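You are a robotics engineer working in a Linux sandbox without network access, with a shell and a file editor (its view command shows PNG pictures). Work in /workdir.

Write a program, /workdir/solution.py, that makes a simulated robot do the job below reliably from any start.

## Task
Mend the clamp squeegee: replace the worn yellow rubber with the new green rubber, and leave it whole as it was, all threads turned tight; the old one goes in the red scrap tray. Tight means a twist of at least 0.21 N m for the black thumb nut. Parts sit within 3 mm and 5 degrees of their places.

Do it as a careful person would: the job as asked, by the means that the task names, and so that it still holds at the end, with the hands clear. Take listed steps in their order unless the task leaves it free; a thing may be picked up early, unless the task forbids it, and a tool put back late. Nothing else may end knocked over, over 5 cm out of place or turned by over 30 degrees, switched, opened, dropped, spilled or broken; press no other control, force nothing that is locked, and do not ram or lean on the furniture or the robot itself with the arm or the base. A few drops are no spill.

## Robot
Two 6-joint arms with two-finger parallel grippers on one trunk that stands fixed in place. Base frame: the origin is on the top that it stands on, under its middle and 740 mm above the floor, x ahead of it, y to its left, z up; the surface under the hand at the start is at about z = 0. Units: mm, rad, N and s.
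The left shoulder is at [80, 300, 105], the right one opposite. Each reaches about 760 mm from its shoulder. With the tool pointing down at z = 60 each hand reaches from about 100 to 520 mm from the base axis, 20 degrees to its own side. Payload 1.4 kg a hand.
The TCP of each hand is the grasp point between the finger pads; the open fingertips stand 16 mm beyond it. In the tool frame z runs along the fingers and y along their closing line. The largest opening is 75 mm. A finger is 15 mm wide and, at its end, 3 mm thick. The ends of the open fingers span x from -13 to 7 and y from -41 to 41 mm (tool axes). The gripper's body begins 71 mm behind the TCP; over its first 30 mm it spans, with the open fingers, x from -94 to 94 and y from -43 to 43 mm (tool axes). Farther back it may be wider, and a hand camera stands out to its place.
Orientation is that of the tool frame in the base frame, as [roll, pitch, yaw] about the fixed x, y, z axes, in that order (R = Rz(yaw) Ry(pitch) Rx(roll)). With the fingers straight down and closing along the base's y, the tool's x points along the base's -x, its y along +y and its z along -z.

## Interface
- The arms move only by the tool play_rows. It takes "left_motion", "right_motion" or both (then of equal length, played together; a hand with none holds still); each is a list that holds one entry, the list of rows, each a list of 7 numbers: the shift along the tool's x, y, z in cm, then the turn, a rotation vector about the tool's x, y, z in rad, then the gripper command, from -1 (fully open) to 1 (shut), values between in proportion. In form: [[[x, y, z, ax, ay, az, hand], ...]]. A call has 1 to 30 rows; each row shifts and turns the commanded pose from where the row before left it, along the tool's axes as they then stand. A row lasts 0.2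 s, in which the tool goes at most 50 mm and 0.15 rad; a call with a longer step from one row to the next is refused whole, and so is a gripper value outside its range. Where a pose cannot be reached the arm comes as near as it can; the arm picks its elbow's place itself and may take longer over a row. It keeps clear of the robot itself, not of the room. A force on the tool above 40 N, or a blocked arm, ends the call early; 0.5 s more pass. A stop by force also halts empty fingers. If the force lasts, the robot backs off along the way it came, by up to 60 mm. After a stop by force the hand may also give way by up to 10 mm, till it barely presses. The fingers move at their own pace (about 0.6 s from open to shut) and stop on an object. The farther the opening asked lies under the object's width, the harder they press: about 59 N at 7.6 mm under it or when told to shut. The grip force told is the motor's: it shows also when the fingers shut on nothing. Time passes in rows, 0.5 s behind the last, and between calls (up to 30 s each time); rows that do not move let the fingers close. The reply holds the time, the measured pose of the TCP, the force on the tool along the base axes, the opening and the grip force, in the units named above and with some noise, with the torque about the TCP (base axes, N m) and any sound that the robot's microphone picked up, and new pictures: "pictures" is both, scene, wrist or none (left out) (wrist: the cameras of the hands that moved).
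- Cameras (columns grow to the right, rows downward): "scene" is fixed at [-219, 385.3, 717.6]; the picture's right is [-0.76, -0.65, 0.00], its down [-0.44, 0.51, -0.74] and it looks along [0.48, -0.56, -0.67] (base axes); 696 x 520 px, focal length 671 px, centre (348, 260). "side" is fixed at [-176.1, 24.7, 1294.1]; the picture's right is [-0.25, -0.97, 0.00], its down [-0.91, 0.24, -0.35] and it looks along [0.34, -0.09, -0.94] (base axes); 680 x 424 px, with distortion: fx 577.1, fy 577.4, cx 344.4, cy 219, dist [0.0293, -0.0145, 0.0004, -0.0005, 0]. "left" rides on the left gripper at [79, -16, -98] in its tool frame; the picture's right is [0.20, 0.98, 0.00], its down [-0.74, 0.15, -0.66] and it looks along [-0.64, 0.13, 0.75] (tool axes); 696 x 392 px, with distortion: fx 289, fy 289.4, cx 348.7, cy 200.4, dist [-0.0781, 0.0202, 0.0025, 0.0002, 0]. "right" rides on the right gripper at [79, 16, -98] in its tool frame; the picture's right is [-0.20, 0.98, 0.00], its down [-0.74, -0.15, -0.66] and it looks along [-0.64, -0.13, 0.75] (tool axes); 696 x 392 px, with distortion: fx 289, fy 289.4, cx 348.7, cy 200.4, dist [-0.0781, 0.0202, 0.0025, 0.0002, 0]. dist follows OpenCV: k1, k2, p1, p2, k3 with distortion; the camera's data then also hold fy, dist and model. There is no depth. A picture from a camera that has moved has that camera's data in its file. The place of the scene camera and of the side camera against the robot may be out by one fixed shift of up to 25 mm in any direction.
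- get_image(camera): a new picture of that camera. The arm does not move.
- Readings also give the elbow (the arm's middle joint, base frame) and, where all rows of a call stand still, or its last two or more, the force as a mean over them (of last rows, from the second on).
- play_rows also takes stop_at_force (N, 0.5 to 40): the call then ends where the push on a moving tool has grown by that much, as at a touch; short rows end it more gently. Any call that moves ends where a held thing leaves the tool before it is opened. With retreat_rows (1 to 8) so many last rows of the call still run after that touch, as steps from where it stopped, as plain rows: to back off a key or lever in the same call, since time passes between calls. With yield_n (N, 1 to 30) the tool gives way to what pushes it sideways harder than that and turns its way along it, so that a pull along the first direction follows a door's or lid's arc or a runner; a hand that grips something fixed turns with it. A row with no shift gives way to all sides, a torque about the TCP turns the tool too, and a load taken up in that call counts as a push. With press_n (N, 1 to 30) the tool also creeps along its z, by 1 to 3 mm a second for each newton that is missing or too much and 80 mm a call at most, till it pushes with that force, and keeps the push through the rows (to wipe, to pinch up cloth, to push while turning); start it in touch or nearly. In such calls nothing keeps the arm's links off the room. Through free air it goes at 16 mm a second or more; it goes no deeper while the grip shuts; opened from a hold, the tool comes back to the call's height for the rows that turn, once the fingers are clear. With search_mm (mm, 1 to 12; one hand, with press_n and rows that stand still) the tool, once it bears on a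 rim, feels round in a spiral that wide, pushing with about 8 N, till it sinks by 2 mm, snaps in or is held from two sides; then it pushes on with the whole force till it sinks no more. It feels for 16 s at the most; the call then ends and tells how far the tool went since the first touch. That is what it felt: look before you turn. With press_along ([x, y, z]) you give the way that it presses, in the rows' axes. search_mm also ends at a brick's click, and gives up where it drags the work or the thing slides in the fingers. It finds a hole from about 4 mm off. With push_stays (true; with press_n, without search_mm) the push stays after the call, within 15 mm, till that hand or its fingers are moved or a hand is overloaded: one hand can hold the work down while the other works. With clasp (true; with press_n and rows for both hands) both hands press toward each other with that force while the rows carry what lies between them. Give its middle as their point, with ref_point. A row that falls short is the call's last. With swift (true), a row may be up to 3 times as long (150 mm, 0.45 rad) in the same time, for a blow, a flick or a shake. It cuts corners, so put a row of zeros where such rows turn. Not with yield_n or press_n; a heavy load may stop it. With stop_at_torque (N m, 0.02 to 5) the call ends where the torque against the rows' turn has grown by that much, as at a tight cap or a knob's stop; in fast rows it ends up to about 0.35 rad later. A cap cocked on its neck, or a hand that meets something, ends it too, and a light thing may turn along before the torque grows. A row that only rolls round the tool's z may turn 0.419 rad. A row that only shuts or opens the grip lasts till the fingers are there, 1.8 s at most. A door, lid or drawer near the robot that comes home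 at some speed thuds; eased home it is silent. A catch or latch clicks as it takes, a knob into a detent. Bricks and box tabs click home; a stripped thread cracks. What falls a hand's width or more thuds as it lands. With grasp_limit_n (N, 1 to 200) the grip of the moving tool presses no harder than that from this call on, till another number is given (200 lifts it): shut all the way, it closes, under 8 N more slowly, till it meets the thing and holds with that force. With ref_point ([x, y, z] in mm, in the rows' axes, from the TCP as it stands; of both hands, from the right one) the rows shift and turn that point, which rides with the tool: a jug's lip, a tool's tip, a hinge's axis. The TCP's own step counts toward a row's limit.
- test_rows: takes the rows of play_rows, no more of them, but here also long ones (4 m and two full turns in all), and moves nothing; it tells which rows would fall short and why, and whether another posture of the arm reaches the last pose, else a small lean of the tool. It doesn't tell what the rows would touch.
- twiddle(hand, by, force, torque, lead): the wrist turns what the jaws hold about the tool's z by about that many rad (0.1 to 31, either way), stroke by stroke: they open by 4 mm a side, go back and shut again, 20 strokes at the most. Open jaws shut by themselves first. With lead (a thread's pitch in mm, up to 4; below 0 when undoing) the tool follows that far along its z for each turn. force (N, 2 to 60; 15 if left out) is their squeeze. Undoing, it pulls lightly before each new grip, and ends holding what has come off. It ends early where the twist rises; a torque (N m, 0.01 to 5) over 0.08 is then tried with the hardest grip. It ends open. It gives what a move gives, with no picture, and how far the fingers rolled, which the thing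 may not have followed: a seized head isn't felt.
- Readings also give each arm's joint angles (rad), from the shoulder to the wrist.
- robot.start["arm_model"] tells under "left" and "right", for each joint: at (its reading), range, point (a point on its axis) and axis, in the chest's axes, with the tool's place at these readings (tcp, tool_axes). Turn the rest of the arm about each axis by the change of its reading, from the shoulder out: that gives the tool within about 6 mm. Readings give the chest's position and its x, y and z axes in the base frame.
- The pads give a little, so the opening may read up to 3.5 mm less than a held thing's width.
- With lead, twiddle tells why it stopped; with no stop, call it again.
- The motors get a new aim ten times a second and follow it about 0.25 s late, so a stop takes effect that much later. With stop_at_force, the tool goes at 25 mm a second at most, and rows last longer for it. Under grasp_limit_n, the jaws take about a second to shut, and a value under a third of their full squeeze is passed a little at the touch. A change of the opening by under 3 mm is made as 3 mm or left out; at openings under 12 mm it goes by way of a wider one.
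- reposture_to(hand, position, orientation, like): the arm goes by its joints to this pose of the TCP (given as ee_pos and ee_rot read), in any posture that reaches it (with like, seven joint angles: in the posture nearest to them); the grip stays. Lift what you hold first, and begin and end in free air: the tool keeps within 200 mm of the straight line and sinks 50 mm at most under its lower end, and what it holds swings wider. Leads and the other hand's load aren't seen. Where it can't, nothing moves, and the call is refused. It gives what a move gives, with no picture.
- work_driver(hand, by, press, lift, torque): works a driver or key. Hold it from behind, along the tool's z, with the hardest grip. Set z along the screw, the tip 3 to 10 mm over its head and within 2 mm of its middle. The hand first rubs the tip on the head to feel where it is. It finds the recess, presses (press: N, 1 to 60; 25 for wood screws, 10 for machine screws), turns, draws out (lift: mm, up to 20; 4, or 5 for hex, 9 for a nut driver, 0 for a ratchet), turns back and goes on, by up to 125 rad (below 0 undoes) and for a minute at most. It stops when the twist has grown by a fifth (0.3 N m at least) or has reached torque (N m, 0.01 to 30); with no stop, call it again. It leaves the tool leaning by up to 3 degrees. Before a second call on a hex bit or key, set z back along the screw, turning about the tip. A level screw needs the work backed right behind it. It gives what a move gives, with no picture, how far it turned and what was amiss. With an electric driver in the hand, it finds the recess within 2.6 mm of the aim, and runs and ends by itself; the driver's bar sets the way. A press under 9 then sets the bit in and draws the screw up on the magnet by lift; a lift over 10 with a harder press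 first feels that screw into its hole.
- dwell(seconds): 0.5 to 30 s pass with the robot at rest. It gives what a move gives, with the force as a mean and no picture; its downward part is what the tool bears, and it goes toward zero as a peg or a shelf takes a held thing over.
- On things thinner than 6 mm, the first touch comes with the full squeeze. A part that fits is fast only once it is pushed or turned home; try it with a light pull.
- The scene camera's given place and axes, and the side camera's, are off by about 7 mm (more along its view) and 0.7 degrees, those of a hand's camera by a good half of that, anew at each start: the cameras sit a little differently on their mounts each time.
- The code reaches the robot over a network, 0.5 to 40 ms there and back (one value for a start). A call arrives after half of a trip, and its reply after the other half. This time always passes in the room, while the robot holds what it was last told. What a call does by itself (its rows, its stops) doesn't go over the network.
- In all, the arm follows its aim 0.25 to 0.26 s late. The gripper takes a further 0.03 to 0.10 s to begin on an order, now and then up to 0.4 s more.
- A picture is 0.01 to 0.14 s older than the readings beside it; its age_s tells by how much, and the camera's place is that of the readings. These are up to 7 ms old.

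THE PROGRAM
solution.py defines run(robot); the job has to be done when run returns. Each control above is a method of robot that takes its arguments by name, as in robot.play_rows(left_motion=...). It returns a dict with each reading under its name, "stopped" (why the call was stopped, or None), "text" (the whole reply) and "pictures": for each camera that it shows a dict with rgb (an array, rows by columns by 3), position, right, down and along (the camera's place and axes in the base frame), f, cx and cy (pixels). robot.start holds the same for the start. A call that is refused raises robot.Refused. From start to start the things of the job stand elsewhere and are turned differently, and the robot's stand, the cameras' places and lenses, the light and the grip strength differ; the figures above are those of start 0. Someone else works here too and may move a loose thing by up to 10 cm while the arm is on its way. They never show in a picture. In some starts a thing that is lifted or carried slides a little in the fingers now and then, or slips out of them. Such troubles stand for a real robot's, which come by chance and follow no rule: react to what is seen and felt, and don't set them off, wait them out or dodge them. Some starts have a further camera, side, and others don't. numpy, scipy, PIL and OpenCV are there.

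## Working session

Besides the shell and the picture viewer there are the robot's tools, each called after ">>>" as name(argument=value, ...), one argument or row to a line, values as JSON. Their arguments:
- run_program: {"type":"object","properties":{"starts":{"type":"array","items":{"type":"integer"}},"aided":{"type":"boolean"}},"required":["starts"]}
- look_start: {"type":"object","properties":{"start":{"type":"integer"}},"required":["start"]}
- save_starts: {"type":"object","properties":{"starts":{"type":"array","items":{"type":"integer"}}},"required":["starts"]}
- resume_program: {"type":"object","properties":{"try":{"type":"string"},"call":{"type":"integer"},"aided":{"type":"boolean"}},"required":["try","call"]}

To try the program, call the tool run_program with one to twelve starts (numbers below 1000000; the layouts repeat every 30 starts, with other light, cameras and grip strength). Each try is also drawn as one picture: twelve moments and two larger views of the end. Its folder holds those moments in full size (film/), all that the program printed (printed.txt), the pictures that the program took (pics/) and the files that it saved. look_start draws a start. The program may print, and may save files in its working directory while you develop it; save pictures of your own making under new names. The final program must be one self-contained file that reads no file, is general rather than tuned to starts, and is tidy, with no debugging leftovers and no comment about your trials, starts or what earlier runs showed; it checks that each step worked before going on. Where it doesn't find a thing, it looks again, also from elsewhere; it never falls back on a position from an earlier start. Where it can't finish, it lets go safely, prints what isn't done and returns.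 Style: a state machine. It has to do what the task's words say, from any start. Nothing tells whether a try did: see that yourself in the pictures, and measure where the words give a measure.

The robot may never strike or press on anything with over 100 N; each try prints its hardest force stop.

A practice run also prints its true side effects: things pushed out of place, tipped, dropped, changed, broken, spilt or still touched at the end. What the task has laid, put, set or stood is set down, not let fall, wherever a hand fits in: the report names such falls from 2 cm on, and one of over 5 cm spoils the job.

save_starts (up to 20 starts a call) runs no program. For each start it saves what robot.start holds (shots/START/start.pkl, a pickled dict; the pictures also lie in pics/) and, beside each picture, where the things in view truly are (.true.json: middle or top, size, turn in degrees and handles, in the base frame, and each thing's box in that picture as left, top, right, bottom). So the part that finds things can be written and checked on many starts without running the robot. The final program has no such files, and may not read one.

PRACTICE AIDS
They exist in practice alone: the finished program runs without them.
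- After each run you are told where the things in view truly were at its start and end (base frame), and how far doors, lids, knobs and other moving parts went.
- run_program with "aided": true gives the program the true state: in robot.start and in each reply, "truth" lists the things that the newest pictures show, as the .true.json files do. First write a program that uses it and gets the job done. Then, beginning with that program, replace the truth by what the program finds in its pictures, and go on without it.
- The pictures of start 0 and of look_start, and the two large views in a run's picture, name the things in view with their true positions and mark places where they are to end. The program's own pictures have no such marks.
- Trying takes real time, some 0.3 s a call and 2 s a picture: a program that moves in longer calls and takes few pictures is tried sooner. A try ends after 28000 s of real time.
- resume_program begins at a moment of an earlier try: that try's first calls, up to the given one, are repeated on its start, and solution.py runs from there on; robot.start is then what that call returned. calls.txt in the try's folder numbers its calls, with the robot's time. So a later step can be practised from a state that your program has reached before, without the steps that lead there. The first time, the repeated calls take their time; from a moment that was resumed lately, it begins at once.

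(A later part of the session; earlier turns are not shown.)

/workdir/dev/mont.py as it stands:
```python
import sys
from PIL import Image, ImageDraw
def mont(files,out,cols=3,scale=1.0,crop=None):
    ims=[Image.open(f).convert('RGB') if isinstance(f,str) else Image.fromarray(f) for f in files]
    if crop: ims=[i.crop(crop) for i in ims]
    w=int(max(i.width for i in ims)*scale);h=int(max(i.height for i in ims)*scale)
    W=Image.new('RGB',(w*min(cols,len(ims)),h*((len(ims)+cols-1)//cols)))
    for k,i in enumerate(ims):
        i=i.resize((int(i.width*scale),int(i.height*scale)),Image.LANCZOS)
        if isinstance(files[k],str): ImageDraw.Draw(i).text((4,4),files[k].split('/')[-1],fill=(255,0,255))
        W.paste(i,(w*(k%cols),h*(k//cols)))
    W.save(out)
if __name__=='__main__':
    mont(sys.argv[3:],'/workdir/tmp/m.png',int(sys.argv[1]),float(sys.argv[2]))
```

```bash
cd /workdir/dev; cat src/f_handling.py
```

```text
# ---------------------------------------------------------------- looking, picking up, setting down

GAPE = 16.0           # how much wider than a part the fingers open
CLEAR_HEIGHT = 80.0   # at this height the fingertips pass over everything on the board
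OUTLOOKS = {'right': [at(-45, 0, 125, 0.5), at(-70, -190, 130, 0.0), at(-110, 60, 135, 1.0), at(-120, -60, 140, 1.6)],
            'left': [at(-75, 210, 125, -1.1), at(-60, 240, 125, -0.2), at(-40, 310, 120, -1.2)]}


class Setback(Exception):
    """A step did not work out; `thing` is what has to be looked for before it is tried again."""

    def __init__(self, trouble, thing=None):
        super().__init__(f'the {thing.name} {trouble}' if thing else trouble)
        self.thing = thing


class Bench:
    """The two arms and the things on the board, with the skills that all steps share."""

    def __init__(self, robot):
        self.robot = robot
        self.right, self.left = Arm(robot, 'right'), Arm(robot, 'left')
        self.board, self.handle, self.tray, self.bar = Board(), Handle(), Tray(), Bar()
        self.old = Rubber('worn rubber', at(z=PLATE_TOP), 'yellow')
        self.new = Rubber('new rubber', at(-20, 335, PLATE_TOP, np.pi / 2), 'green')
        self.nuts = [Nut('right nut', STUDS[0]), Nut('left nut', STUDS[1])]
        self.scene = Scene([self.board, self.handle, self.tray, self.old, self.new, self.bar, *self.nuts])

    def look(self, arm, windows=NARROW):
        """Bring the arm's and the things' places up to date from the hand camera."""
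        view = arm.view()
        for thing in self.scene.things:
            thing.unsettle(*((0.7, 0.7, 1, 0.5) if thing.holder else (0.3, 0, 0, 0.15)))
        self.scene.fit(arm, view, windows)
        if not any(thing.seen and not thing.holder for thing in self.scene.things):
            self.scene.fit(arm, view, WIDE)
        return view

    def find_board(self, arm):
        """Tie an arm to the board: roughly by the colours, then closely by the outlines."""
        marks = [(thing.mark[0], apply(thing.pose, thing.mark[1]))
                 for thing in (self.board, self.handle, self.tray, self.old, self.new)]
        for number, outlook in enumerate(OUTLOOKS[arm.side] * 2):
            views = [View(picture) for camera, picture in self.robot.start['pictures'].items()
                     if number % 2 or camera in ('left', 'right')]
            rough = spot([(view, view.told_pose) for view in views], marks, (100, 550, -400, 400),
                         np.arange(-45, 46, 3) * DEG, 6.0)
            if not rough:
                continue
            arm.assume_board(rough[0])
            arm.move(outlook @ DOWN, opening=FULL_OPENING, look=True)
            if arm.calibrate_mount() < 0.55:
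                continue
            view = arm.view()
            for shift in spot([(view, arm.tool() @ arm.mount)], marks, (-70, 70, -70, 70), np.arange(-10, 11) * DEG, 3.0):
                arm.assume_board(rough[0] @ shift)
            self.scene.fit(arm, view, WIDEST)
            if self.board.match > 0.6 and self.handle.seen and self.old.seen:
                return
        raise Setback(f'the {arm.side} hand does not see the squeegee on its board')

    def use(self, arm):
        """Have the other arm out of the way."""
        self.withdraw(self.left if arm is self.right else self.right)

    def withdraw(self, arm):
        if abs(arm.plan - arm.rest).max() > 0.15:
            self.travel(arm, arm.tool(joints=arm.rest))

    def travel(self, arm, goal, **options):
        """Bring the empty hand over a place, clear of everything on the way."""
        here = arm.aim()
        way_up = [raised(here, CLEAR_HEIGHT)] * 2 if here[2, 3] < CLEAR_HEIGHT - 4 else []
        if arm.move(*way_up, raised(goal, CLEAR_HEIGHT), **options):
            raise Setback(f'the {arm.side} arm was stopped on its way')

    def search(self, arm, thing):
        """Look for a thing all over the hand camera's picture."""
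        view = arm.view()
        yaws = [0] if isinstance(thing, Nut) else np.arange(0, 360, 3) * DEG
        places = spot([(view, arm.tool() @ arm.mount)], [thing.mark], (-260, 160, -420, 440), yaws, 3.0, count=4)
        twins = [nut.place()[:2, 3] for nut in self.nuts if thing in self.nuts and nut is not thing]
        places = [place for place in places if all(norm(place[:2, 3] - twin) > 20 for twin in twins)]
        places += [place @ at(-20, yaw=np.pi) for place in places if isinstance(thing, Rubber)]
        guesses = [at(z=self.scene.floor(thing, place, 0)) @ place for place in places]
        return self.scene.try_poses(arm, view, thing, guesses, spread(6, 4, 2, 3))

    def find(self, thing):
        """Make sure where a thing is, looking from one outlook after the other."""
        for arm in sorted((self.right, self.left), key=lambda arm: norm(arm.foot() - thing.pose[:3, 3])):
            self.use(arm)
            for outlook in sorted(OUTLOOKS[arm.side], key=lambda pose: norm(pose[:3, 3] - thing.pose[:3, 3])):
                self.travel(arm, outlook @ DOWN, opening=FULL_OPENING, look=True)
                self.look(arm)
                if thing.seen or self.search(arm, thing):
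                    return
        raise Setback('is nowhere to be seen', thing)

    def watch(self, arm, thing):
        """Take a look in which the thing has to show where it is thought to be."""
        self.check_grip(arm)
        thing.unsettle(0.8, 0, 0, 0.4)
        view = self.look(arm)
        shifts = (0, -12, 12, -25, 25) if thing.holder else (0,)
        doubt = spread(3, 3, 5, 2) if thing.holder else spread(3, 1, 0.5, 2)
        if not (thing.seen or self.scene.try_poses(arm, view, thing, [thing.pose @ at(y=y) for y in shifts], doubt)):
            raise Setback('is not where it was', thing)

    def check_grip(self, arm):
        if arm.load and abs(arm.width - arm.load.width) > 4.5:
            raise Setback('is not in the fingers', arm.load)

    def align(self, arm, thing, goal, tolerance):
        """Move and look in turns until the tool stands at `goal()`, which follows the thing."""
        for _ in range(5):
            arm.move(goal(), step=8, settle=True, look=True)
            self.watch(arm, thing)
            miss = to_twist(inv(goal()) @ arm.tool())
            if max(norm(miss[:2]), abs(miss[2]) / 3, abs(miss[5]) * 60) < tolerance:
                return

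    def grasp_for(self, arm, part, goal):
        """The best way for the arm to hold the part both where it lies and at its goal, if there is one."""
        if isinstance(part, Nut):
            ahead = arm.bearing(part.pose) - yaw_of(part.pose)
            choices = [(abs(yaw) + z / 2, at(z=z, yaw=ahead + yaw) @ part.grasp)
                       for yaw in np.linspace(-1.8, 1.8, 19) for z in (0, 4)]
        else:
            choices = [(abs(y) / 15 + yaw / 9, at(y=y) @ part.grasp @ at(yaw=yaw))
                       for y in range(-45, 46, 15) for yaw in (0, np.pi)]
        outline = np.vstack(fingers(np.vstack(np.linspace(FINGER[:-1], FINGER[1:], 12)), part.width + GAPE))
        costs = [cost + max(0, 2 - self.scene.room(part, apply(part.pose @ grasp, outline))) for cost, grasp in choices]
        for index in np.argsort(costs):
            grasp = choices[index][1]
            if arm.reaches(part.pose @ grasp) and (isinstance(part, Nut) or arm.reaches(goal @ grasp)):
                return grasp
        return None

    def pick(self, arm, part, grasp):
        """Grip a part where it lies."""
        self.use(arm)
        self.travel(arm, part.pose @ grasp, opening=part.width + GAPE, look=True)
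        self.watch(arm, part)
        self.align(arm, part, lambda: at(z=20) @ part.pose @ grasp, 2.5)
        self.align(arm, part, lambda: part.pose @ grasp, 1.2)
        arm.play([], opening=0, look=True, grasp_limit_n=part.squeeze)
        self.take(arm, part)
        self.watch(arm, part)

    def jostle(self):
        """Allow for the squeegee's play between its cleats after it was touched."""
        for thing in self.scene.things:
            if thing is self.handle or self.on_studs(thing):
                thing.unsettle(1.2, 0, 0, 0.6)

    def on_studs(self, part):
        if not isinstance(part, Part):
            return False
        holes = apply(inv(self.handle.pose) @ part.place(), part.holes)
        return bool((np.hypot(holes[:, 0], abs(holes[:, 1]) - STUDS[1]) < 4).all() and holes[:, 2].max() < STUD_TOP - 0.5)

    def take(self, arm, part):
        part.pose, part.holder, arm.load = inv(arm.tool()) @ part.pose, arm, part
        part.unsettle(1, 0.5, 1, 1)
        part.squash(arm.width)
        if isinstance(part, Nut):
            part.pose = part.pose @ at(yaw=-yaw_of(DOWN @ part.pose))
        arm.unsure += 10
        self.jostle()

    def lift(self, arm, height):
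        """Draw the held part straight up until all of it is above that height."""
        part = arm.load
        for _ in range(4):
            missing = height - apply(part.place(), part.corners)[:, 2].min()
            if missing <= 0:
                return arm.resync()
            arm.move(at(z=missing + 5) @ arm.aim(), step=3, free=False, look=True)
            self.watch(arm, part)
        raise Setback('does not come up', part)

    def carry(self, arm, goal):
        """Carry the held part to above its goal, never higher than what lies beneath calls for."""
        part = arm.load
        self.lift(arm, self.scene.floor(part, part.place(), 8) + 3)
        start = part.place()
        tool_yaws = [yaw_of(pose @ inv(part.pose) @ DOWN) for pose in (start, goal)]
        way, turn = goal[:2, 3] - start[:2, 3], tool_yaws[1] - tool_yaws[0]
        shares = np.linspace(0, 1, 2 + int(max(norm(way) / 10, abs(turn) / 0.08)))
        places = [at(*(start[:2, 3] + share * way), 0, yaw_of(start) + share * turn) for share in shares]
        floors = ndimage.maximum_filter1d([self.scene.floor(part, place, 8) for place in places], 3)
        heights = (floors - 10 * abs(np.subtract.outer(*[np.arange(len(floors))] * 2))).max(axis=1) + 9
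        arm.move(*[at(z=height) @ place @ inv(part.pose) for height, place in zip(heights, places)], look=True)
        self.watch(arm, part)

    def set_down(self, arm, goal):
        """Lower the held part until it rests at its goal, and let go."""
        part = arm.load
        arm.move(at(z=7) @ goal @ inv(part.pose), step=6)
        for press in (3, 7):
            self.check_grip(arm)
            arm.move(at(z=-press) @ goal @ inv(part.pose), step=2.5, free=False, look=True)
            self.watch(arm, part)
            if part.place()[2, 3] < goal[2, 3] + 2:
                return self.release(arm, goal[2, 3])
        raise Setback('does not come to rest', part)

    def unload(self, arm):
        part = arm.load
        part.pose, part.holder, arm.load = part.place(), None, None
        part.doubt = spread(1.5, 0, 0, 1)
        part.squash(np.inf)
        arm.unsure += 10
        self.jostle()
        return part

    def release(self, arm, height):
        """Open, rise, and see the part lie flat at that height."""
        part = self.unload(arm)
        part.pose = at(*part.pose[:2, 3], height, yaw_of(part.pose))
        arm.play([], opening=part.width + GAPE)
        self.travel(arm, arm.aim(), step=10, look=True)
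        self.watch(arm, part)

    def put(self, arm, goal):
        if isinstance(arm.load, Nut):
            goal = at(*goal[:3, 3], arm.bearing(goal))
        self.carry(arm, goal)
        self.set_down(arm, goal)

    def fetch(self, part, goal):
        """Pick a part up with an arm that can bring it to the goal."""
        for arm in (self.right, self.left):
            grasp = self.grasp_for(arm, part, goal)
            if grasp is not None:
                self.pick(arm, part, grasp)
                return arm
        raise Setback('is out of reach', part)

    def free_place(self, part, wanted):
        """The place on the board nearest to the wanted one with room round it for the fingers."""
        low, high = np.reshape(BOARD_SIZE, (2, 2)).T
        for shift in sorted(((x, y) for x in range(-90, 91, 15) for y in range(-150, 151, 15)), key=norm):
            place = at(*shift) @ wanted
            corners = apply(place, part.corners)[:, :2]
            if (((corners > low + 8) & (corners < high - 8)).all() and self.scene.floor(part, place, 18) == BOARD_TOP
                    and 150 < norm(self.right.foot() - place[:3, 3]) < 420):
                return place
        raise Setback(f'there is no room for the {part.name}')
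```

```bash
cd /workdir/dev; cat src/g_job.py; cat dbg.py
```

```text
# ---------------------------------------------------------------- the job

LEAD = 1 / (2 * np.pi)   # how far the studs' thread moves a nut per radian
HALF_STROKE = 1.65       # the wrist turns a nut from this far on one side of its middle to the other
NUT_OPENING = 40.0
TWIST_WANTED, TWIST_ENOUGH = 0.35, 0.27   # N m; both leave a margin over the 0.21 asked for
MOST_SETBACKS = 6        # in any one state


class State(Enum):
    SURVEY = 'find the squeegee'
    UNDO_RIGHT_NUT = 'take off the right nut'
    UNDO_LEFT_NUT = 'take off the left nut'
    REMOVE_BAR = 'lift off the clamp bar'
    SCRAP_OLD = 'lay the worn rubber in the scrap tray'
    FIT_NEW = 'put the new rubber on the studs'
    FIT_BAR = 'put the clamp bar back'
    START_RIGHT_NUT = 'start the right nut'
    START_LEFT_NUT = 'start the left nut'
    TIGHTEN_LEFT_NUT = 'tighten the left nut'
    TIGHTEN_RIGHT_NUT = 'tighten the right nut'
    INSPECT = 'check the mended squeegee'
    DONE = 'done'
    RECOVER = 'empty the hands and look again'
    GIVE_UP = 'let go and report'
    FAILED = 'failed'


STEPS = list(State)[:list(State).index(State.DONE) + 1]


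class Job(Bench):
    """The state machine. Each step starts from where the things are, so it can be tried again."""

    def __init__(self, robot):
        super().__init__(robot)
        self.state = self.interrupted = State.SURVEY
        self.setbacks = dict.fromkeys(State, 0)
        self.missing = []
        self.parking = {self.nuts[0]: at(-70, -45, BOARD_TOP), self.nuts[1]: at(-70, 10, BOARD_TOP),
                        self.bar: at(-20, -165, BOARD_TOP, -np.pi / 2),
                        self.old: at(-100, 145, BOARD_TOP), self.new: at(-100, 145, BOARD_TOP)}

    def step(self):
        right_nut, left_nut = self.nuts
        action, *arguments = {
            State.SURVEY: (self.survey,),
            State.UNDO_RIGHT_NUT: (self.remove_nut, right_nut),
            State.UNDO_LEFT_NUT: (self.remove_nut, left_nut),
            State.REMOVE_BAR: (self.clear_away, self.bar),
            State.SCRAP_OLD: (self.scrap_old,),
            State.FIT_NEW: (self.fit_strip, self.new, PLATE_TOP),
            State.FIT_BAR: (self.fit_strip, self.bar, RUBBER_TOP),
            State.START_RIGHT_NUT: (self.start_nut, right_nut),
            State.START_LEFT_NUT: (self.start_nut, left_nut),
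            State.TIGHTEN_LEFT_NUT: (self.tighten_nut, left_nut),
            State.TIGHTEN_RIGHT_NUT: (self.tighten_nut, right_nut),
            State.INSPECT: (self.inspect,),
            State.RECOVER: (self.recover,),
            State.GIVE_UP: (self.give_up,)}[self.state]
        try:
            self.state = action(*arguments) or STEPS[STEPS.index(self.state) + 1]
        except (Setback, self.robot.Refused) as setback:
            print(f'Setback ({self.state.value}): {setback}')
            if getattr(setback, 'thing', None) not in (None, *self.missing):
                self.missing.append(setback.thing)
            if self.state is not State.RECOVER:
                self.interrupted = self.state
            self.setbacks[self.interrupted] += 1
            self.state = State.RECOVER if self.setbacks[self.interrupted] <= MOST_SETBACKS else State.GIVE_UP

    # ------------------------------------------------------------ setbacks

    def open_and_rise(self, arm):
        if arm.load:
            self.missing.append(self.unload(arm))
        if arm.width < NUT_OPENING - 2 or arm.opening == 0:
            arm.play([], opening=max(NUT_OPENING, arm.width + GAPE))
        arm.unsure += 100
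        arm.move(raised(arm.tool(), CLEAR_HEIGHT), step=8, settle=True)
        self.jostle()

    def recover(self):
        for arm in (self.right, self.left):
            if arm.load and abs(arm.width - arm.load.width) < 4.5 and arm.load.seen:
                self.put(arm, self.free_place(arm.load, self.parking[arm.load]))
            elif abs(arm.plan - arm.rest).max() > 0.15:
                self.open_and_rise(arm)
        for thing in dict.fromkeys(self.missing):
            self.find(thing)
        self.missing = []
        return self.interrupted

    def give_up(self):
        for arm in (self.right, self.left):
            try:
                self.open_and_rise(arm)
                self.withdraw(arm)
            except (Setback, self.robot.Refused) as setback:
                print(f'The {arm.side} hand may not be clear: {setback}')
        print('Not done: ' + '; '.join(state.value for state in STEPS[STEPS.index(self.interrupted):-1]))
        return State.FAILED

    # ------------------------------------------------------------ turning nuts

    def over_nut(self, nut, turn):
        return at(*nut.pose[:3, 3], self.right.bearing(nut.pose) + turn) @ nut.grasp

    def reach_nut(self, nut):
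        """Bring the open fingers round a nut on its stud."""
        arm = self.right
        self.use(arm)
        self.travel(arm, self.over_nut(nut, 0), opening=NUT_OPENING + 4, look=True)
        nut.unsettle(0, 1, 0, 0)
        self.watch(arm, nut)
        self.align(arm, nut, lambda: self.over_nut(nut, 0), 1.1)

    def grip_nut(self, nut, turn, look):
        """Open, wind the wrist back to that turn and grip the nut anew."""
        arm = self.right
        arm.play([], opening=NUT_OPENING)
        if arm.move(self.over_nut(nut, 0), self.over_nut(nut, turn / 2), self.over_nut(nut, turn),
                    turn=0.36, swift=True, free=False, look=look):
            raise Setback('is in the way of the fingers', nut)
        if look:
            self.jostle()
            nut.unsettle(0, 0.5, 0, 0)
            self.watch(arm, nut)
            if norm((self.over_nut(nut, turn) - arm.tool())[:3, 3]) > 2.2:
                self.align(arm, nut, lambda: self.over_nut(nut, turn), 1.1)
        arm.play([], opening=0, grasp_limit_n=nut.squeeze)
        if abs(arm.width - nut.width) > 3:
            raise Setback('is not in the fingers', nut)

    def turn_nut(self, nut, angle, rate, **options):
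        """Turn the gripped nut about its axis, following the thread; tells why it stopped early, if so."""
        arm = self.right
        axis = arm.aim() @ inv(nut.grasp)
        arc = [axis @ at(z=LEAD * turn, yaw=turn) @ nut.grasp
               for turn in np.linspace(0, angle, 2 + int(abs(angle) / rate))[1:]]
        return arm.move(*arc, turn=0.4, swift=True, free=False, rest=2, **options)

    def comes_off(self):
        """Pull at the gripped nut, too lightly to lift the squeegee; tells whether it followed."""
        arm = self.right
        aim, height = arm.aim(), arm.tool()[2, 3]
        arm.move(at(z=height + 8 - aim[2, 3]) @ aim, free=False, rest=2)
        if arm.tool()[2, 3] > height + 4.2:
            return True
        arm.move(raised(aim, height), free=False)
        return False

    # ------------------------------------------------------------ the steps

    def survey(self):
        for arm in (self.left, self.right):
            self.use(arm)
            self.find_board(arm)

    def park(self, part):
        place = self.free_place(part, self.parking[part])
        self.put(part.holder or self.fetch(part, place), place)

    def clear_away(self, part):
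        if part.holder or self.scene.floor(part, part.pose, 15) > BOARD_TOP:
            self.park(part)

    def remove_nut(self, nut):
        if self.on_studs(nut):
            self.unscrew(nut)
        self.clear_away(nut)

    def unscrew(self, nut):
        arm = self.right
        self.reach_nut(nut)
        for stroke in range(20):
            self.grip_nut(nut, -HALF_STROKE, look=stroke % 3 == 2)
            if self.turn_nut(nut, 2 * HALF_STROKE, 0.3):
                raise Setback('does not turn', nut)
            nut.pose = at(z=LEAD * 2 * HALF_STROKE) @ nut.pose
            depth = (arm.tool() - nut.pose)[2, 3] - nut.grasp[2, 3]
            if nut.pose[2, 3] > BAR_TOP + 4 and self.comes_off():
                nut.pose = arm.tool() @ inv(nut.grasp) @ at(z=-depth)
                return self.take(arm, nut)
        raise Setback('does not come off', nut)

    def in_tray(self, part):
        corners = apply(inv(self.tray.pose) @ part.pose, part.corners)
        return bool((abs(corners) < [52, 122, 20]).all())

    def scrap_old(self):
        def in_the_middle():
            return self.tray.pose @ at(10, 0, TRAY_FLOOR)

        self.find(self.tray)
        self.tray.pose = self.tray.pose @ at(yaw=np.pi if yaw_of(self.tray.pose) > 0 else 0)
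        if not self.in_tray(self.old):
            arm = self.fetch(self.old, in_the_middle())
            self.carry(arm, in_the_middle())
            self.watch(arm, self.tray)
            self.set_down(arm, in_the_middle())
        if not self.in_tray(self.old):
            raise Setback('does not lie in the tray', self.old)

    def seated(self, part, height):
        return self.on_studs(part) and apply(part.place(), part.holes)[:, 2].max() < height + 2.5

    def fit_strip(self, part, height):
        """Thread the rubber or the bar onto both studs and lower it to its seat."""
        arm = self.right

        def over(z, x=0.0, y=0.0):
            return self.handle.pose @ at(x, y, z) @ inv(part.pose)

        def ready():
            if part is self.bar and abs(wrap(yaw_of(part.pose) + np.pi / 3)) > np.pi / 2:
                part.pose = part.pose @ at(yaw=np.pi)   # its ends are alike
            grasp = self.grasp_for(arm, part, self.handle.pose @ at(z=height))
            return grasp is not None and np.allclose(grasp, part.grasp)

        if self.seated(part, height):
            return
        if not ready():
            self.park(part)
        self.pick(arm, part, part.grasp)
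        if not self.on_studs(part):
            self.carry(arm, self.handle.pose @ at(-12, -35))
            for _ in range(4):
                self.align(arm, part, lambda: over(STUD_TOP + 5), 0.7)
                arm.move(over(STUD_TOP - 7), step=1.5, free=False, look=True)
                self.jostle()
                self.watch(arm, part)
                if self.seated(part, STUD_TOP - 5):
                    break
                self.lift(arm, STUD_TOP + 1)
            else:
                raise Setback('does not go on the studs', part)
        for shake in (False, True):
            arm.move(over(height - 4), step=2, settle=shake, free=False, look=True)
            self.jostle()
            self.watch(arm, part)
            if self.seated(part, height):
                self.release(arm, height)
                break
        if part.holder or not self.seated(part, height):
            raise Setback('does not reach its seat', part)

    def start_nut(self, nut):
        """Set a nut on its stud and turn it until the thread holds it."""
        arm = self.right
        stud = self.handle.pose @ at(0, nut.stud, STUD_TOP)
        yaw = arm.bearing(stud)

        def over(z):
            return self.handle.pose @ at(0, nut.stud, z, yaw + HALF_STROKE) @ inv(nut.pose)

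        if self.on_studs(nut):
            return
        if self.grasp_for(arm, nut, stud) is None:
            self.park(nut)
        self.fetch(nut, stud)
        self.carry(arm, stud @ at(yaw=yaw))
        for _ in range(4):
            arm.move(over(STUD_TOP + 6))
            self.align(arm, nut, lambda: over(STUD_TOP + 4), 0.8)
            arm.move(over(STUD_TOP - 6), step=1.5, free=False)
            self.turn_nut(nut, -2 * HALF_STROKE, 0.2, look=True)
            self.jostle()
            self.watch(arm, nut)
            if not self.comes_off():
                return self.release(arm, nut.place()[2, 3])
            self.lift(arm, STUD_TOP + 2)
        raise Setback('does not take the thread', nut)

    def tighten_nut(self, nut):
        """Run a nut down in long strokes until it bears, then turn it on slowly by the twist felt."""
        arm, idle = self.right, [0.0]
        self.reach_nut(nut)
        for stroke in range(22):
            self.grip_nut(nut, HALF_STROKE, look=stroke % 3 == 2)
            rate = 0.3 if nut.pose[2, 3] > BAR_TOP + 1.8 else 0.15
            stopped = self.turn_nut(nut, -2 * HALF_STROKE, rate, stop_at_torque=0.2)
            nut.pose = raised(at(z=-LEAD * 2 * HALF_STROKE) @ nut.pose, BAR_TOP)
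            if not stopped:
                idle.append(arm.twist)
                continue
            self.open_and_rise(arm)
            self.reach_nut(nut)
            twist = self.wrench(nut, np.median(idle)) if nut.pose[2, 3] < BAR_TOP + 2 else 0
            if twist >= TWIST_ENOUGH:
                print(f'The {nut.name} is tight at {twist:.2f} N m.')
                return self.open_and_rise(arm)
        raise Setback('does not get tight', nut)

    def wrench(self, nut, idle):
        """Tighten in small steps until the twist suffices or the fingers slip; returns the most felt."""
        arm, felt, most = self.right, [0.0, 0.0], 0.0
        self.grip_nut(nut, 0.7, look=False)
        for _ in range(24):
            stopped = self.turn_nut(nut, -0.06, 0.1)
            felt.append(arm.twist - idle)
            most = max(most, np.median(felt[-3:]))
            if stopped or most >= TWIST_WANTED or norm((arm.aim() - arm.tool())[:2, 3]) > 4:
                break
        return most

    def inspect(self):
        for thing in (self.new, self.bar, *self.nuts):
            thing.unsettle(0, 1, 0, 0)
            self.find(thing)
        for part, height in ((self.new, PLATE_TOP), (self.bar, RUBBER_TOP), *[(nut, BAR_TOP) for nut in self.nuts]):
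            if not self.seated(part, height):
                raise Setback('is not in its place', part)
        self.find(self.tray)
        self.find(self.old)
        if not self.in_tray(self.old):
            self.scrap_old()
        for arm in (self.right, self.left):
            self.withdraw(arm)


def run(robot):
    job = Job(robot)
    while job.state not in (State.DONE, State.FAILED):
        job.step()

# ---- development hooks
import pickle, os, time, copy
np.set_printoptions(precision=2, suppress=True, linewidth=220)
U6 = np.array([1, 1, 1, 1 / DEG, 1 / DEG, 1 / DEG])
FITS = []
def ps(T, tool=False):
    T = T @ DOWN if tool else T
    e = Rotation.from_matrix(T[:3, :3]).as_euler('zyx', degrees=True)
    return '(%.1f %.1f %.1f | %.1f %.1f %.1f)' % (*T[:3, 3], e[2], e[1], e[0])
def overlay(scene, arm, view, res, s=1.25):
    im = cv2.resize(np.clip(view.rgb, 0, 255).astype(np.uint8), None, fx=s, fy=s, interpolation=cv2.INTER_CUBIC)
    for th, f, m in zip(*res):
        for u, n, w, e in zip(f[1], f[2], f[3], m):
            p = u + n * e
            cv2.circle(im, tuple(np.int32((p + .5) * s)), 0 if w == 0 else 1, (0, 255, 255) if w == 0 else (0, 0, 255) if abs(e) < 1.2 else (255, 0, 255), -1)
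    return im
def snap(scene, arm, view, res, tag=''):
    n = len(FITS)
    FITS.append(dict(side=arm.side, pic=arm.reply['pictures'][arm.side], hidden=np.packbits(view.hidden > 0), tool=arm.tool(), mount=arm.mount, width=arm.width, tag=tag,
                     joints=arm.joints, errors=arm.errors, things={t.name: (t.place(), bool(t.holder), t.match) for t in scene.things}))
    os.makedirs('fit', exist_ok=True)
    pickle.dump(FITS[-1], open(f'fit/{n:03d}.pkl', 'wb')); FITS[-1] = None
    cv2.imwrite(f'fit/{n:03d}.jpg', overlay(scene, arm, view, res)[..., ::-1], [1, 92])
    return n
```

```bash
cd /workdir/runs; ls; grep -n "Setback\|=====" 013_start4/log.txt | head -30; grep -n -B8 -A3 "Setback" 013_start4/log.txt | head -60 | cut -c1-260
```

```text
002_start0
003_start0
003_start1
003_start11
003_start2
004_start0
005_start0
005_start11
006_start0
007_start0
008_start0
008_start3
009_start3
010_start3
011_start3
012_start3
013_start0
013_start1
013_start11
013_start2
013_start4
013_start7
1:===== SURVEY call 0
12:===== UNDO_RIGHT_NUT call 4
122:===== UNDO_LEFT_NUT call 77
220:===== REMOVE_BAR call 146
247:===== SCRAP_OLD call 156
261:Setback (lay the worn rubber in the scrap tray): the worn rubber is not where it was
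262:===== RECOVER call 160
267:===== SCRAP_OLD call 162
281:Setback (lay the worn rubber in the scrap tray): the worn rubber is not where it was
282:===== RECOVER call 166
287:===== SCRAP_OLD call 168
301:Setback (lay the worn rubber in the scrap tray): the worn rubber is not where it was
302:===== RECOVER call 172
307:===== SCRAP_OLD call 174
321:Setback (lay the worn rubber in the scrap tray): the worn rubber is not where it was
322:===== RECOVER call 178
327:===== SCRAP_OLD call 180
341:Setback (lay the worn rubber in the scrap tray): the worn rubber is not where it was
342:===== RECOVER call 184
347:===== SCRAP_OLD call 186
361:Setback (lay the worn rubber in the scrap tray): the worn rubber is not where it was
362:===== RECOVER call 190
367:===== SCRAP_OLD call 192
381:Setback (lay the worn rubber in the scrap tray): the worn rubber is not where it was
382:===== GIVE_UP call 196
253-     T new (-19 325 22 y90 t0) clam(-21 -165 15 y269 t0) blac(-70 10 17 y14 t0) blac(-71 -46 17 y22 t0) worn(-11 -1 22 y0 t0) sque(36 -1 28 y0 t0) red (-21 -270 20 y90 t0)
254-334 c159 r pick/align (-11.8 -6.3 53.1 | -0.0 0.4 90.1) d (-0.9 2.1 -0.4 | 0.4 0.0 0.0) F [-0.4 -0.6  0.2] Mz 0.04 w 64.5 0.2  
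255-  #45 (-11.6 -5.7 53.1 | -0.2 0.3 90.3) B:1.00 H:0.71 old:0.47 n0:0.90 n1:0.00 
256-     T new (-19 325 22 y90 t0) clam(-21 -165 15 y269 t0) blac(-85 106 17 y181 t180) blac(-71 -46 17 y22 t0) worn(-11 -1 22 y0 t0) sque(36 -1 28 y0 t0) red (-21 -270 20 y90 t0)
257-338 c160 r pick/align (-9.6 -5.2 33.3 | 0.1 -0.2 90.3) d (0.2 -0.3 -0.2 | -0.2 -0.1 0.2) F [-1.2  0.3 -0.8] Mz 0.03 w 64.5 0.1  
258-  #46 (-9.8 -4.6 32.9 | 0.1 -0.1 90.4) B:1.00 H:0.90 old:0.30 n0:0.95 n1:0.00 
259-     T new (-19 325 22 y90 t0) clam(-21 -165 15 y269 t0) blac(-85 106 17 y181 t180) blac(-71 -46 17 y22 t0) worn(-11 -1 22 y0 t0) sque(36 -1 28 y0 t0) red (-21 -270 20 y90 t0)
260-      try old (0.1 -0.4 17.0 | 0.0 0.0 0.1) 0.30
261:Setback (lay the worn rubber in the scrap tray): the worn rubber is not where it was
262-===== RECOVER call 160
263-342 c161 r recover/open_and_rise (-9.3 -4.8 79.8 | -0.0 -0.1 90.2) d (-0.1 -0.5 -0.2 | 0.0 0.1 -0.1) F [0.6 0.5 0.2] Mz -0.06 w 64.5 0.0  
264-344 c162 r find/travel (-45.7 0.9 126.1 | 0.3 -0.3 28.4) d (-0.1 1.1 1.1 | 0.2 -0.4 -0.2) F [ 0.2  0.8 -1.2] Mz 0.01 w 74.5 0.0  
--
273-     T new (-19 325 22 y90 t0) clam(-21 -165 15 y269 t0) blac(-85 106 17 y181 t180) blac(-71 -46 17 y22 t0) worn(-11 -1 22 y0 t0) sque(36 -1 28 y0 t0) red (-21 -270 20 y90 t0)
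274-354 c165 r pick/align (-11.3 -6.3 53.2 | 0.0 0.2 90.0) d (-0.8 1.4 -0.3 | 0.2 -0.0 -0.1) F [-1.2 -0.1 -0.5] Mz 0.03 w 64.5 0.1  
275-  #50 (-11.4 -5.4 52.7 | -0.2 0.2 90.3) B:1.00 H:0.74 old:0.42 n0:0.92 n1:0.00 
276-     T new (-19 325 22 y90 t0) clam(-21 -165 15 y269 t0) blac(-85 106 17 y181 t180) blac(-71 -46 17 y22 t0) worn(-11 -1 22 y0 t0) sque(36 -1 28 y0 t0) red (-21 -270 20 y90 t0)
277-358 c166 r pick/align (-10.6 -5.6 33.1 | -0.1 -0.1 90.3) d (0.2 0.7 -0.4 | -0.1 0.1 0.2) F [-0.5  0.   0.1] Mz 0.01 w 64.5 0.1  
278-  #51 (-10.7 -5.5 32.9 | -0.1 -0.1 90.3) B:0.98 H:0.77 old:0.26 n0:0.93 n1:0.00 
279-     T new (-19 325 22 y90 t0) clam(-21 -165 15 y269 t0) blac(-85 106 17 y181 t180) blac(-71 -46 17 y22 t0) worn(-11 -1 22 y0 t0) sque(36 -1 28 y0 t0) red (-21 -270 20 y90 t0)
280-      try old (0.2 -0.8 17.0 | -0.0 0.0 0.1) 0.21
281:Setback (lay the worn rubber in the scrap tray): the worn rubber is not where it was
282-===== RECOVER call 166
283-362 c167 r recover/open_and_rise (-9.7 -4.7 80.8 | -0.0 -0.3 90.2) d (0.8 -1.0 0.8 | -0.2 -0.0 -0.1) F [ 0.2  0.2 -0.3] Mz 0.01 w 64.5 0.1  
284-365 c168 r find/travel (-45.0 0.5 125.9 | 0.3 -0.3 28.6) d (0.3 0.4 0.9 | 0.1 -0.4 -0.1) F [0.6 0.7 0.2] Mz -0.01 w 74.5 0.0  
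--
293-     T new (-19 325 22 y90 t0) clam(-21 -165 15 y269 t0) blac(-85 106 17 y181 t180) blac(-71 -46 17 y22 t0) worn(-11 -1 22 y0 t0) sque(36 -1 28 y0 t0) red (-21 -270 20 y90 t0)
294-375 c171 r pick/align (-10.3 -5.6 52.5 | -0.1 0.1 90.2) d (-0.1 0.5 -1.0 | 0.1 0.1 0.1) F [-0.2  0.5 -0.2] Mz 0.03 w 64.5 0.0  
295-  #55 (-10.6 -4.8 52.5 | -0.2 0.0 90.5) B:1.00 H:0.67 old:0.37 n0:0.94 n1:0.00 
296-     T new (-19 325 22 y90 t0) clam(-21 -165 15 y269 t0) blac(-85 106 17 y181 t180) blac(-71 -46 17 y22 t0) worn(-11 -1 22 y0 t0) sque(36 -1 28 y0 t0) red (-21 -270 20 y90 t0)
297-378 c172 r pick/align (-10.4 -4.9 33.2 | 0.2 0.1 90.1) d (0.9 0.7 -0.3 | 0.1 -0.2 -0.0) F [-0.3  0.7 -0.1] Mz 0.0 w 64.5 0.0  
298-  #56 (-10.3 -5.1 33.0 | 0.2 0.2 90.1) B:1.00 H:0.82 old:0.25 n0:0.95 n1:0.00 
299-     T new (-19 325 22 y90 t0) clam(-21 -165 15 y269 t0) blac(-85 106 17 y181 t180) blac(-71 -46 17 y22 t0) worn(-11 -1 22 y0 t0) sque(36 -1 28 y0 t0) red (-21 -270 20 y90 t0)
300-      try old (0.3 -0.8 17.0 | -0.0 0.0 0.1) 0.25
301:Setback (lay the worn rubber in the scrap tray): the worn rubber is not where it was
302-===== RECOVER call 172
303-382 c173 r recover/open_and_rise (-10.3 -5.1 79.6 | 0.3 0.3 90.0) d (-0.0 0.1 -0.4 | 0.1 -0.1 -0.1) F [-1.3  0.1 -0.1] Mz 0.01 w 64.5 0.1  
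304-385 c174 r find/travel (-43.8 -0.4 126.0 | -0.2 -0.5 28.6) d (0.9 -1.0 1.0 | -0.4 -0.3 -0.0) F [ 0.1  0.1 -0.4] Mz 0.02 w 74.5 0.1  
--
313-     T new (-19 325 22 y90 t0) clam(-21 -165 15 y269 t0) blac(-85 106 17 y181 t180) blac(-71 -46 17 y22 t0) worn(-11 -1 22 y0 t0) sque(36 -1 28 y0 t0) red (-21 -270 20 y90 t0)
314-395 c177 r pick/align (-9.5 -4.3 53.6 | -0.1 0.0 90.4) d (1.0 -0.2 0.1 | 0.0 0.1 0.3) F [-0.4 -0.6 -0.2] Mz 0.01 w 64.5 0.0  
315-  #60 (-10.0 -3.3 53.4 | -0.2 0.0 90.7) B:1.00 H:0.70 old:0.37 n0:0.97 n1:0.00 
316-     T new (-19 325 22 y90 t0) clam(-21 -165 15 y269 t0) blac(-85 106 17 y181 t180) blac(-71 -46 17 y22 t0) worn(-11 -1 22 y0 t0) sque(36 -1 28 y0 t0) red (-21 -270 20 y90 t0)
317-399 c178 r pick/align (-9.6 -5.6 33.3 | -0.1 -0.1 90.0) d (0.2 -0.0 -0.2 | -0.1 0.1 -0.1) F [ 0.2  0.9 -0.7] Mz 0.01 w 64.5 0.1  
318-  #61 (-9.1 -6.0 33.0 | -0.1 -0.1 89.9) B:0.98 H:0.95 old:0.30 n0:0.93 n1:0.00 
319-     T new (-19 325 22 y90 t0) clam(-21 -165 15 y269 t0) blac(-85 106 17 y181 t180) blac(-71 -46 17 y22 t0) worn(-11 -1 22 y0 t0) sque(36 -1 28 y0 t0) red (-21 -270 20 y90 t0)
320-      try old (0.4 -0.7 17.0 | -0.0 0.0 0.1) 0.30
321:Setback (lay the worn rubber in the scrap tray): the worn rubber is not where it was
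322-===== RECOVER call 178
323-403 c179 r recover/open_and_rise (-10.1 -5.7 79.2 | -0.1 -0.1 89.8) d (0.3 1.0 -0.8 | -0.0 -0.0 -0.1) F [-0.4  0.1 -0.5] Mz -0.01 w 64.5 0.1  
324-406 c180 r find/travel (-44.5 0.3 126.2 | 0.2 -0.0 28.5) d (0.6 0.0 1.2 | 0.2 -0.1 -0.2) F [-1.3  0.5 -0.2] Mz -0.01 w 74.5 0.1  
--
333-     T new (-19 325 22 y90 t0) clam(-21 -165 15 y269 t0) blac(-85 106 17 y181 t180) blac(-71 -46 17 y22 t0) worn(-11 -1 22 y0 t0) sque(36 -1 28 y0 t0) red (-21 -270 20 y90 t0)
334-416 c183 r pick/align (-11.7 -6.5 53.7 | -0.0 0.1 90.0) d (-1.2 2.0 0.2 | 0.1 0.0 -0.1) F [-0.1  0.1 -0.5] Mz -0.03 w 64.5 0.0  
335-  #65 (-12.0 -5.3 53.8 | -0.1 -0.0 90.3) B:1.00 H:0.72 old:0.39 n0:0.94 n1:0.00 
336-     T new (-19 325 22 y90 t0) clam(-21 -165 15 y269 t0) blac(-85 106 17 y181 t180) blac(-71 -46 17 y22 t0) worn(-11 -1 22 y0 t0) sque(36 -1 28 y0 t0) red (-21 -270 20 y90 t0)
337-419 c184 r pick/align (-9.6 -4.7 33.6 | 0.0 -0.1 90.2) d (0.8 0.0 0.1 | -0.1 -0.0 0.1) F [ 0.2 -0.1 -0.3] Mz -0.03 w 64.5 0.1  
338-  #66 (-9.3 -5.5 33.3 | -0.0 -0.1 90.1) B:0.98 H:0.92 old:0.25 n0:0.95 n1:0.00 
339-     T new (-19 325 22 y90 t0) clam(-21 -165 15 y269 t0) blac(-85 106 17 y181 t180) blac(-71 -46 17 y22 t0) worn(-11 -1 22 y0 t0) sque(36 -1 28 y0 t0) red (-21 -270 20 y90 t0)
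340-      try old (0.4 -0.5 17.0 | -0.0 0.0 0.1) 0.26
```

```bash
cd /workdir/runs; python3 ../dev/mont.py 2 1 013_start4/fit/045.jpg 013_start4/fit/046.jpg 013_start4/fit/047.jpg 013_start4/fit/048.jpg; for s in 0 1 2 4 7 11; do echo start $s; grep "^     T" 013_start$s/log.txt | grep -o "blac([^)]*)" | grep -v " t[0-9])" | sort | uniq -c | sort -rn | head -8; done
```

```text
start 0
start 1
start 2
start 4
     32 blac(-85 106 17 y181 t180)
start 7
start 11
```

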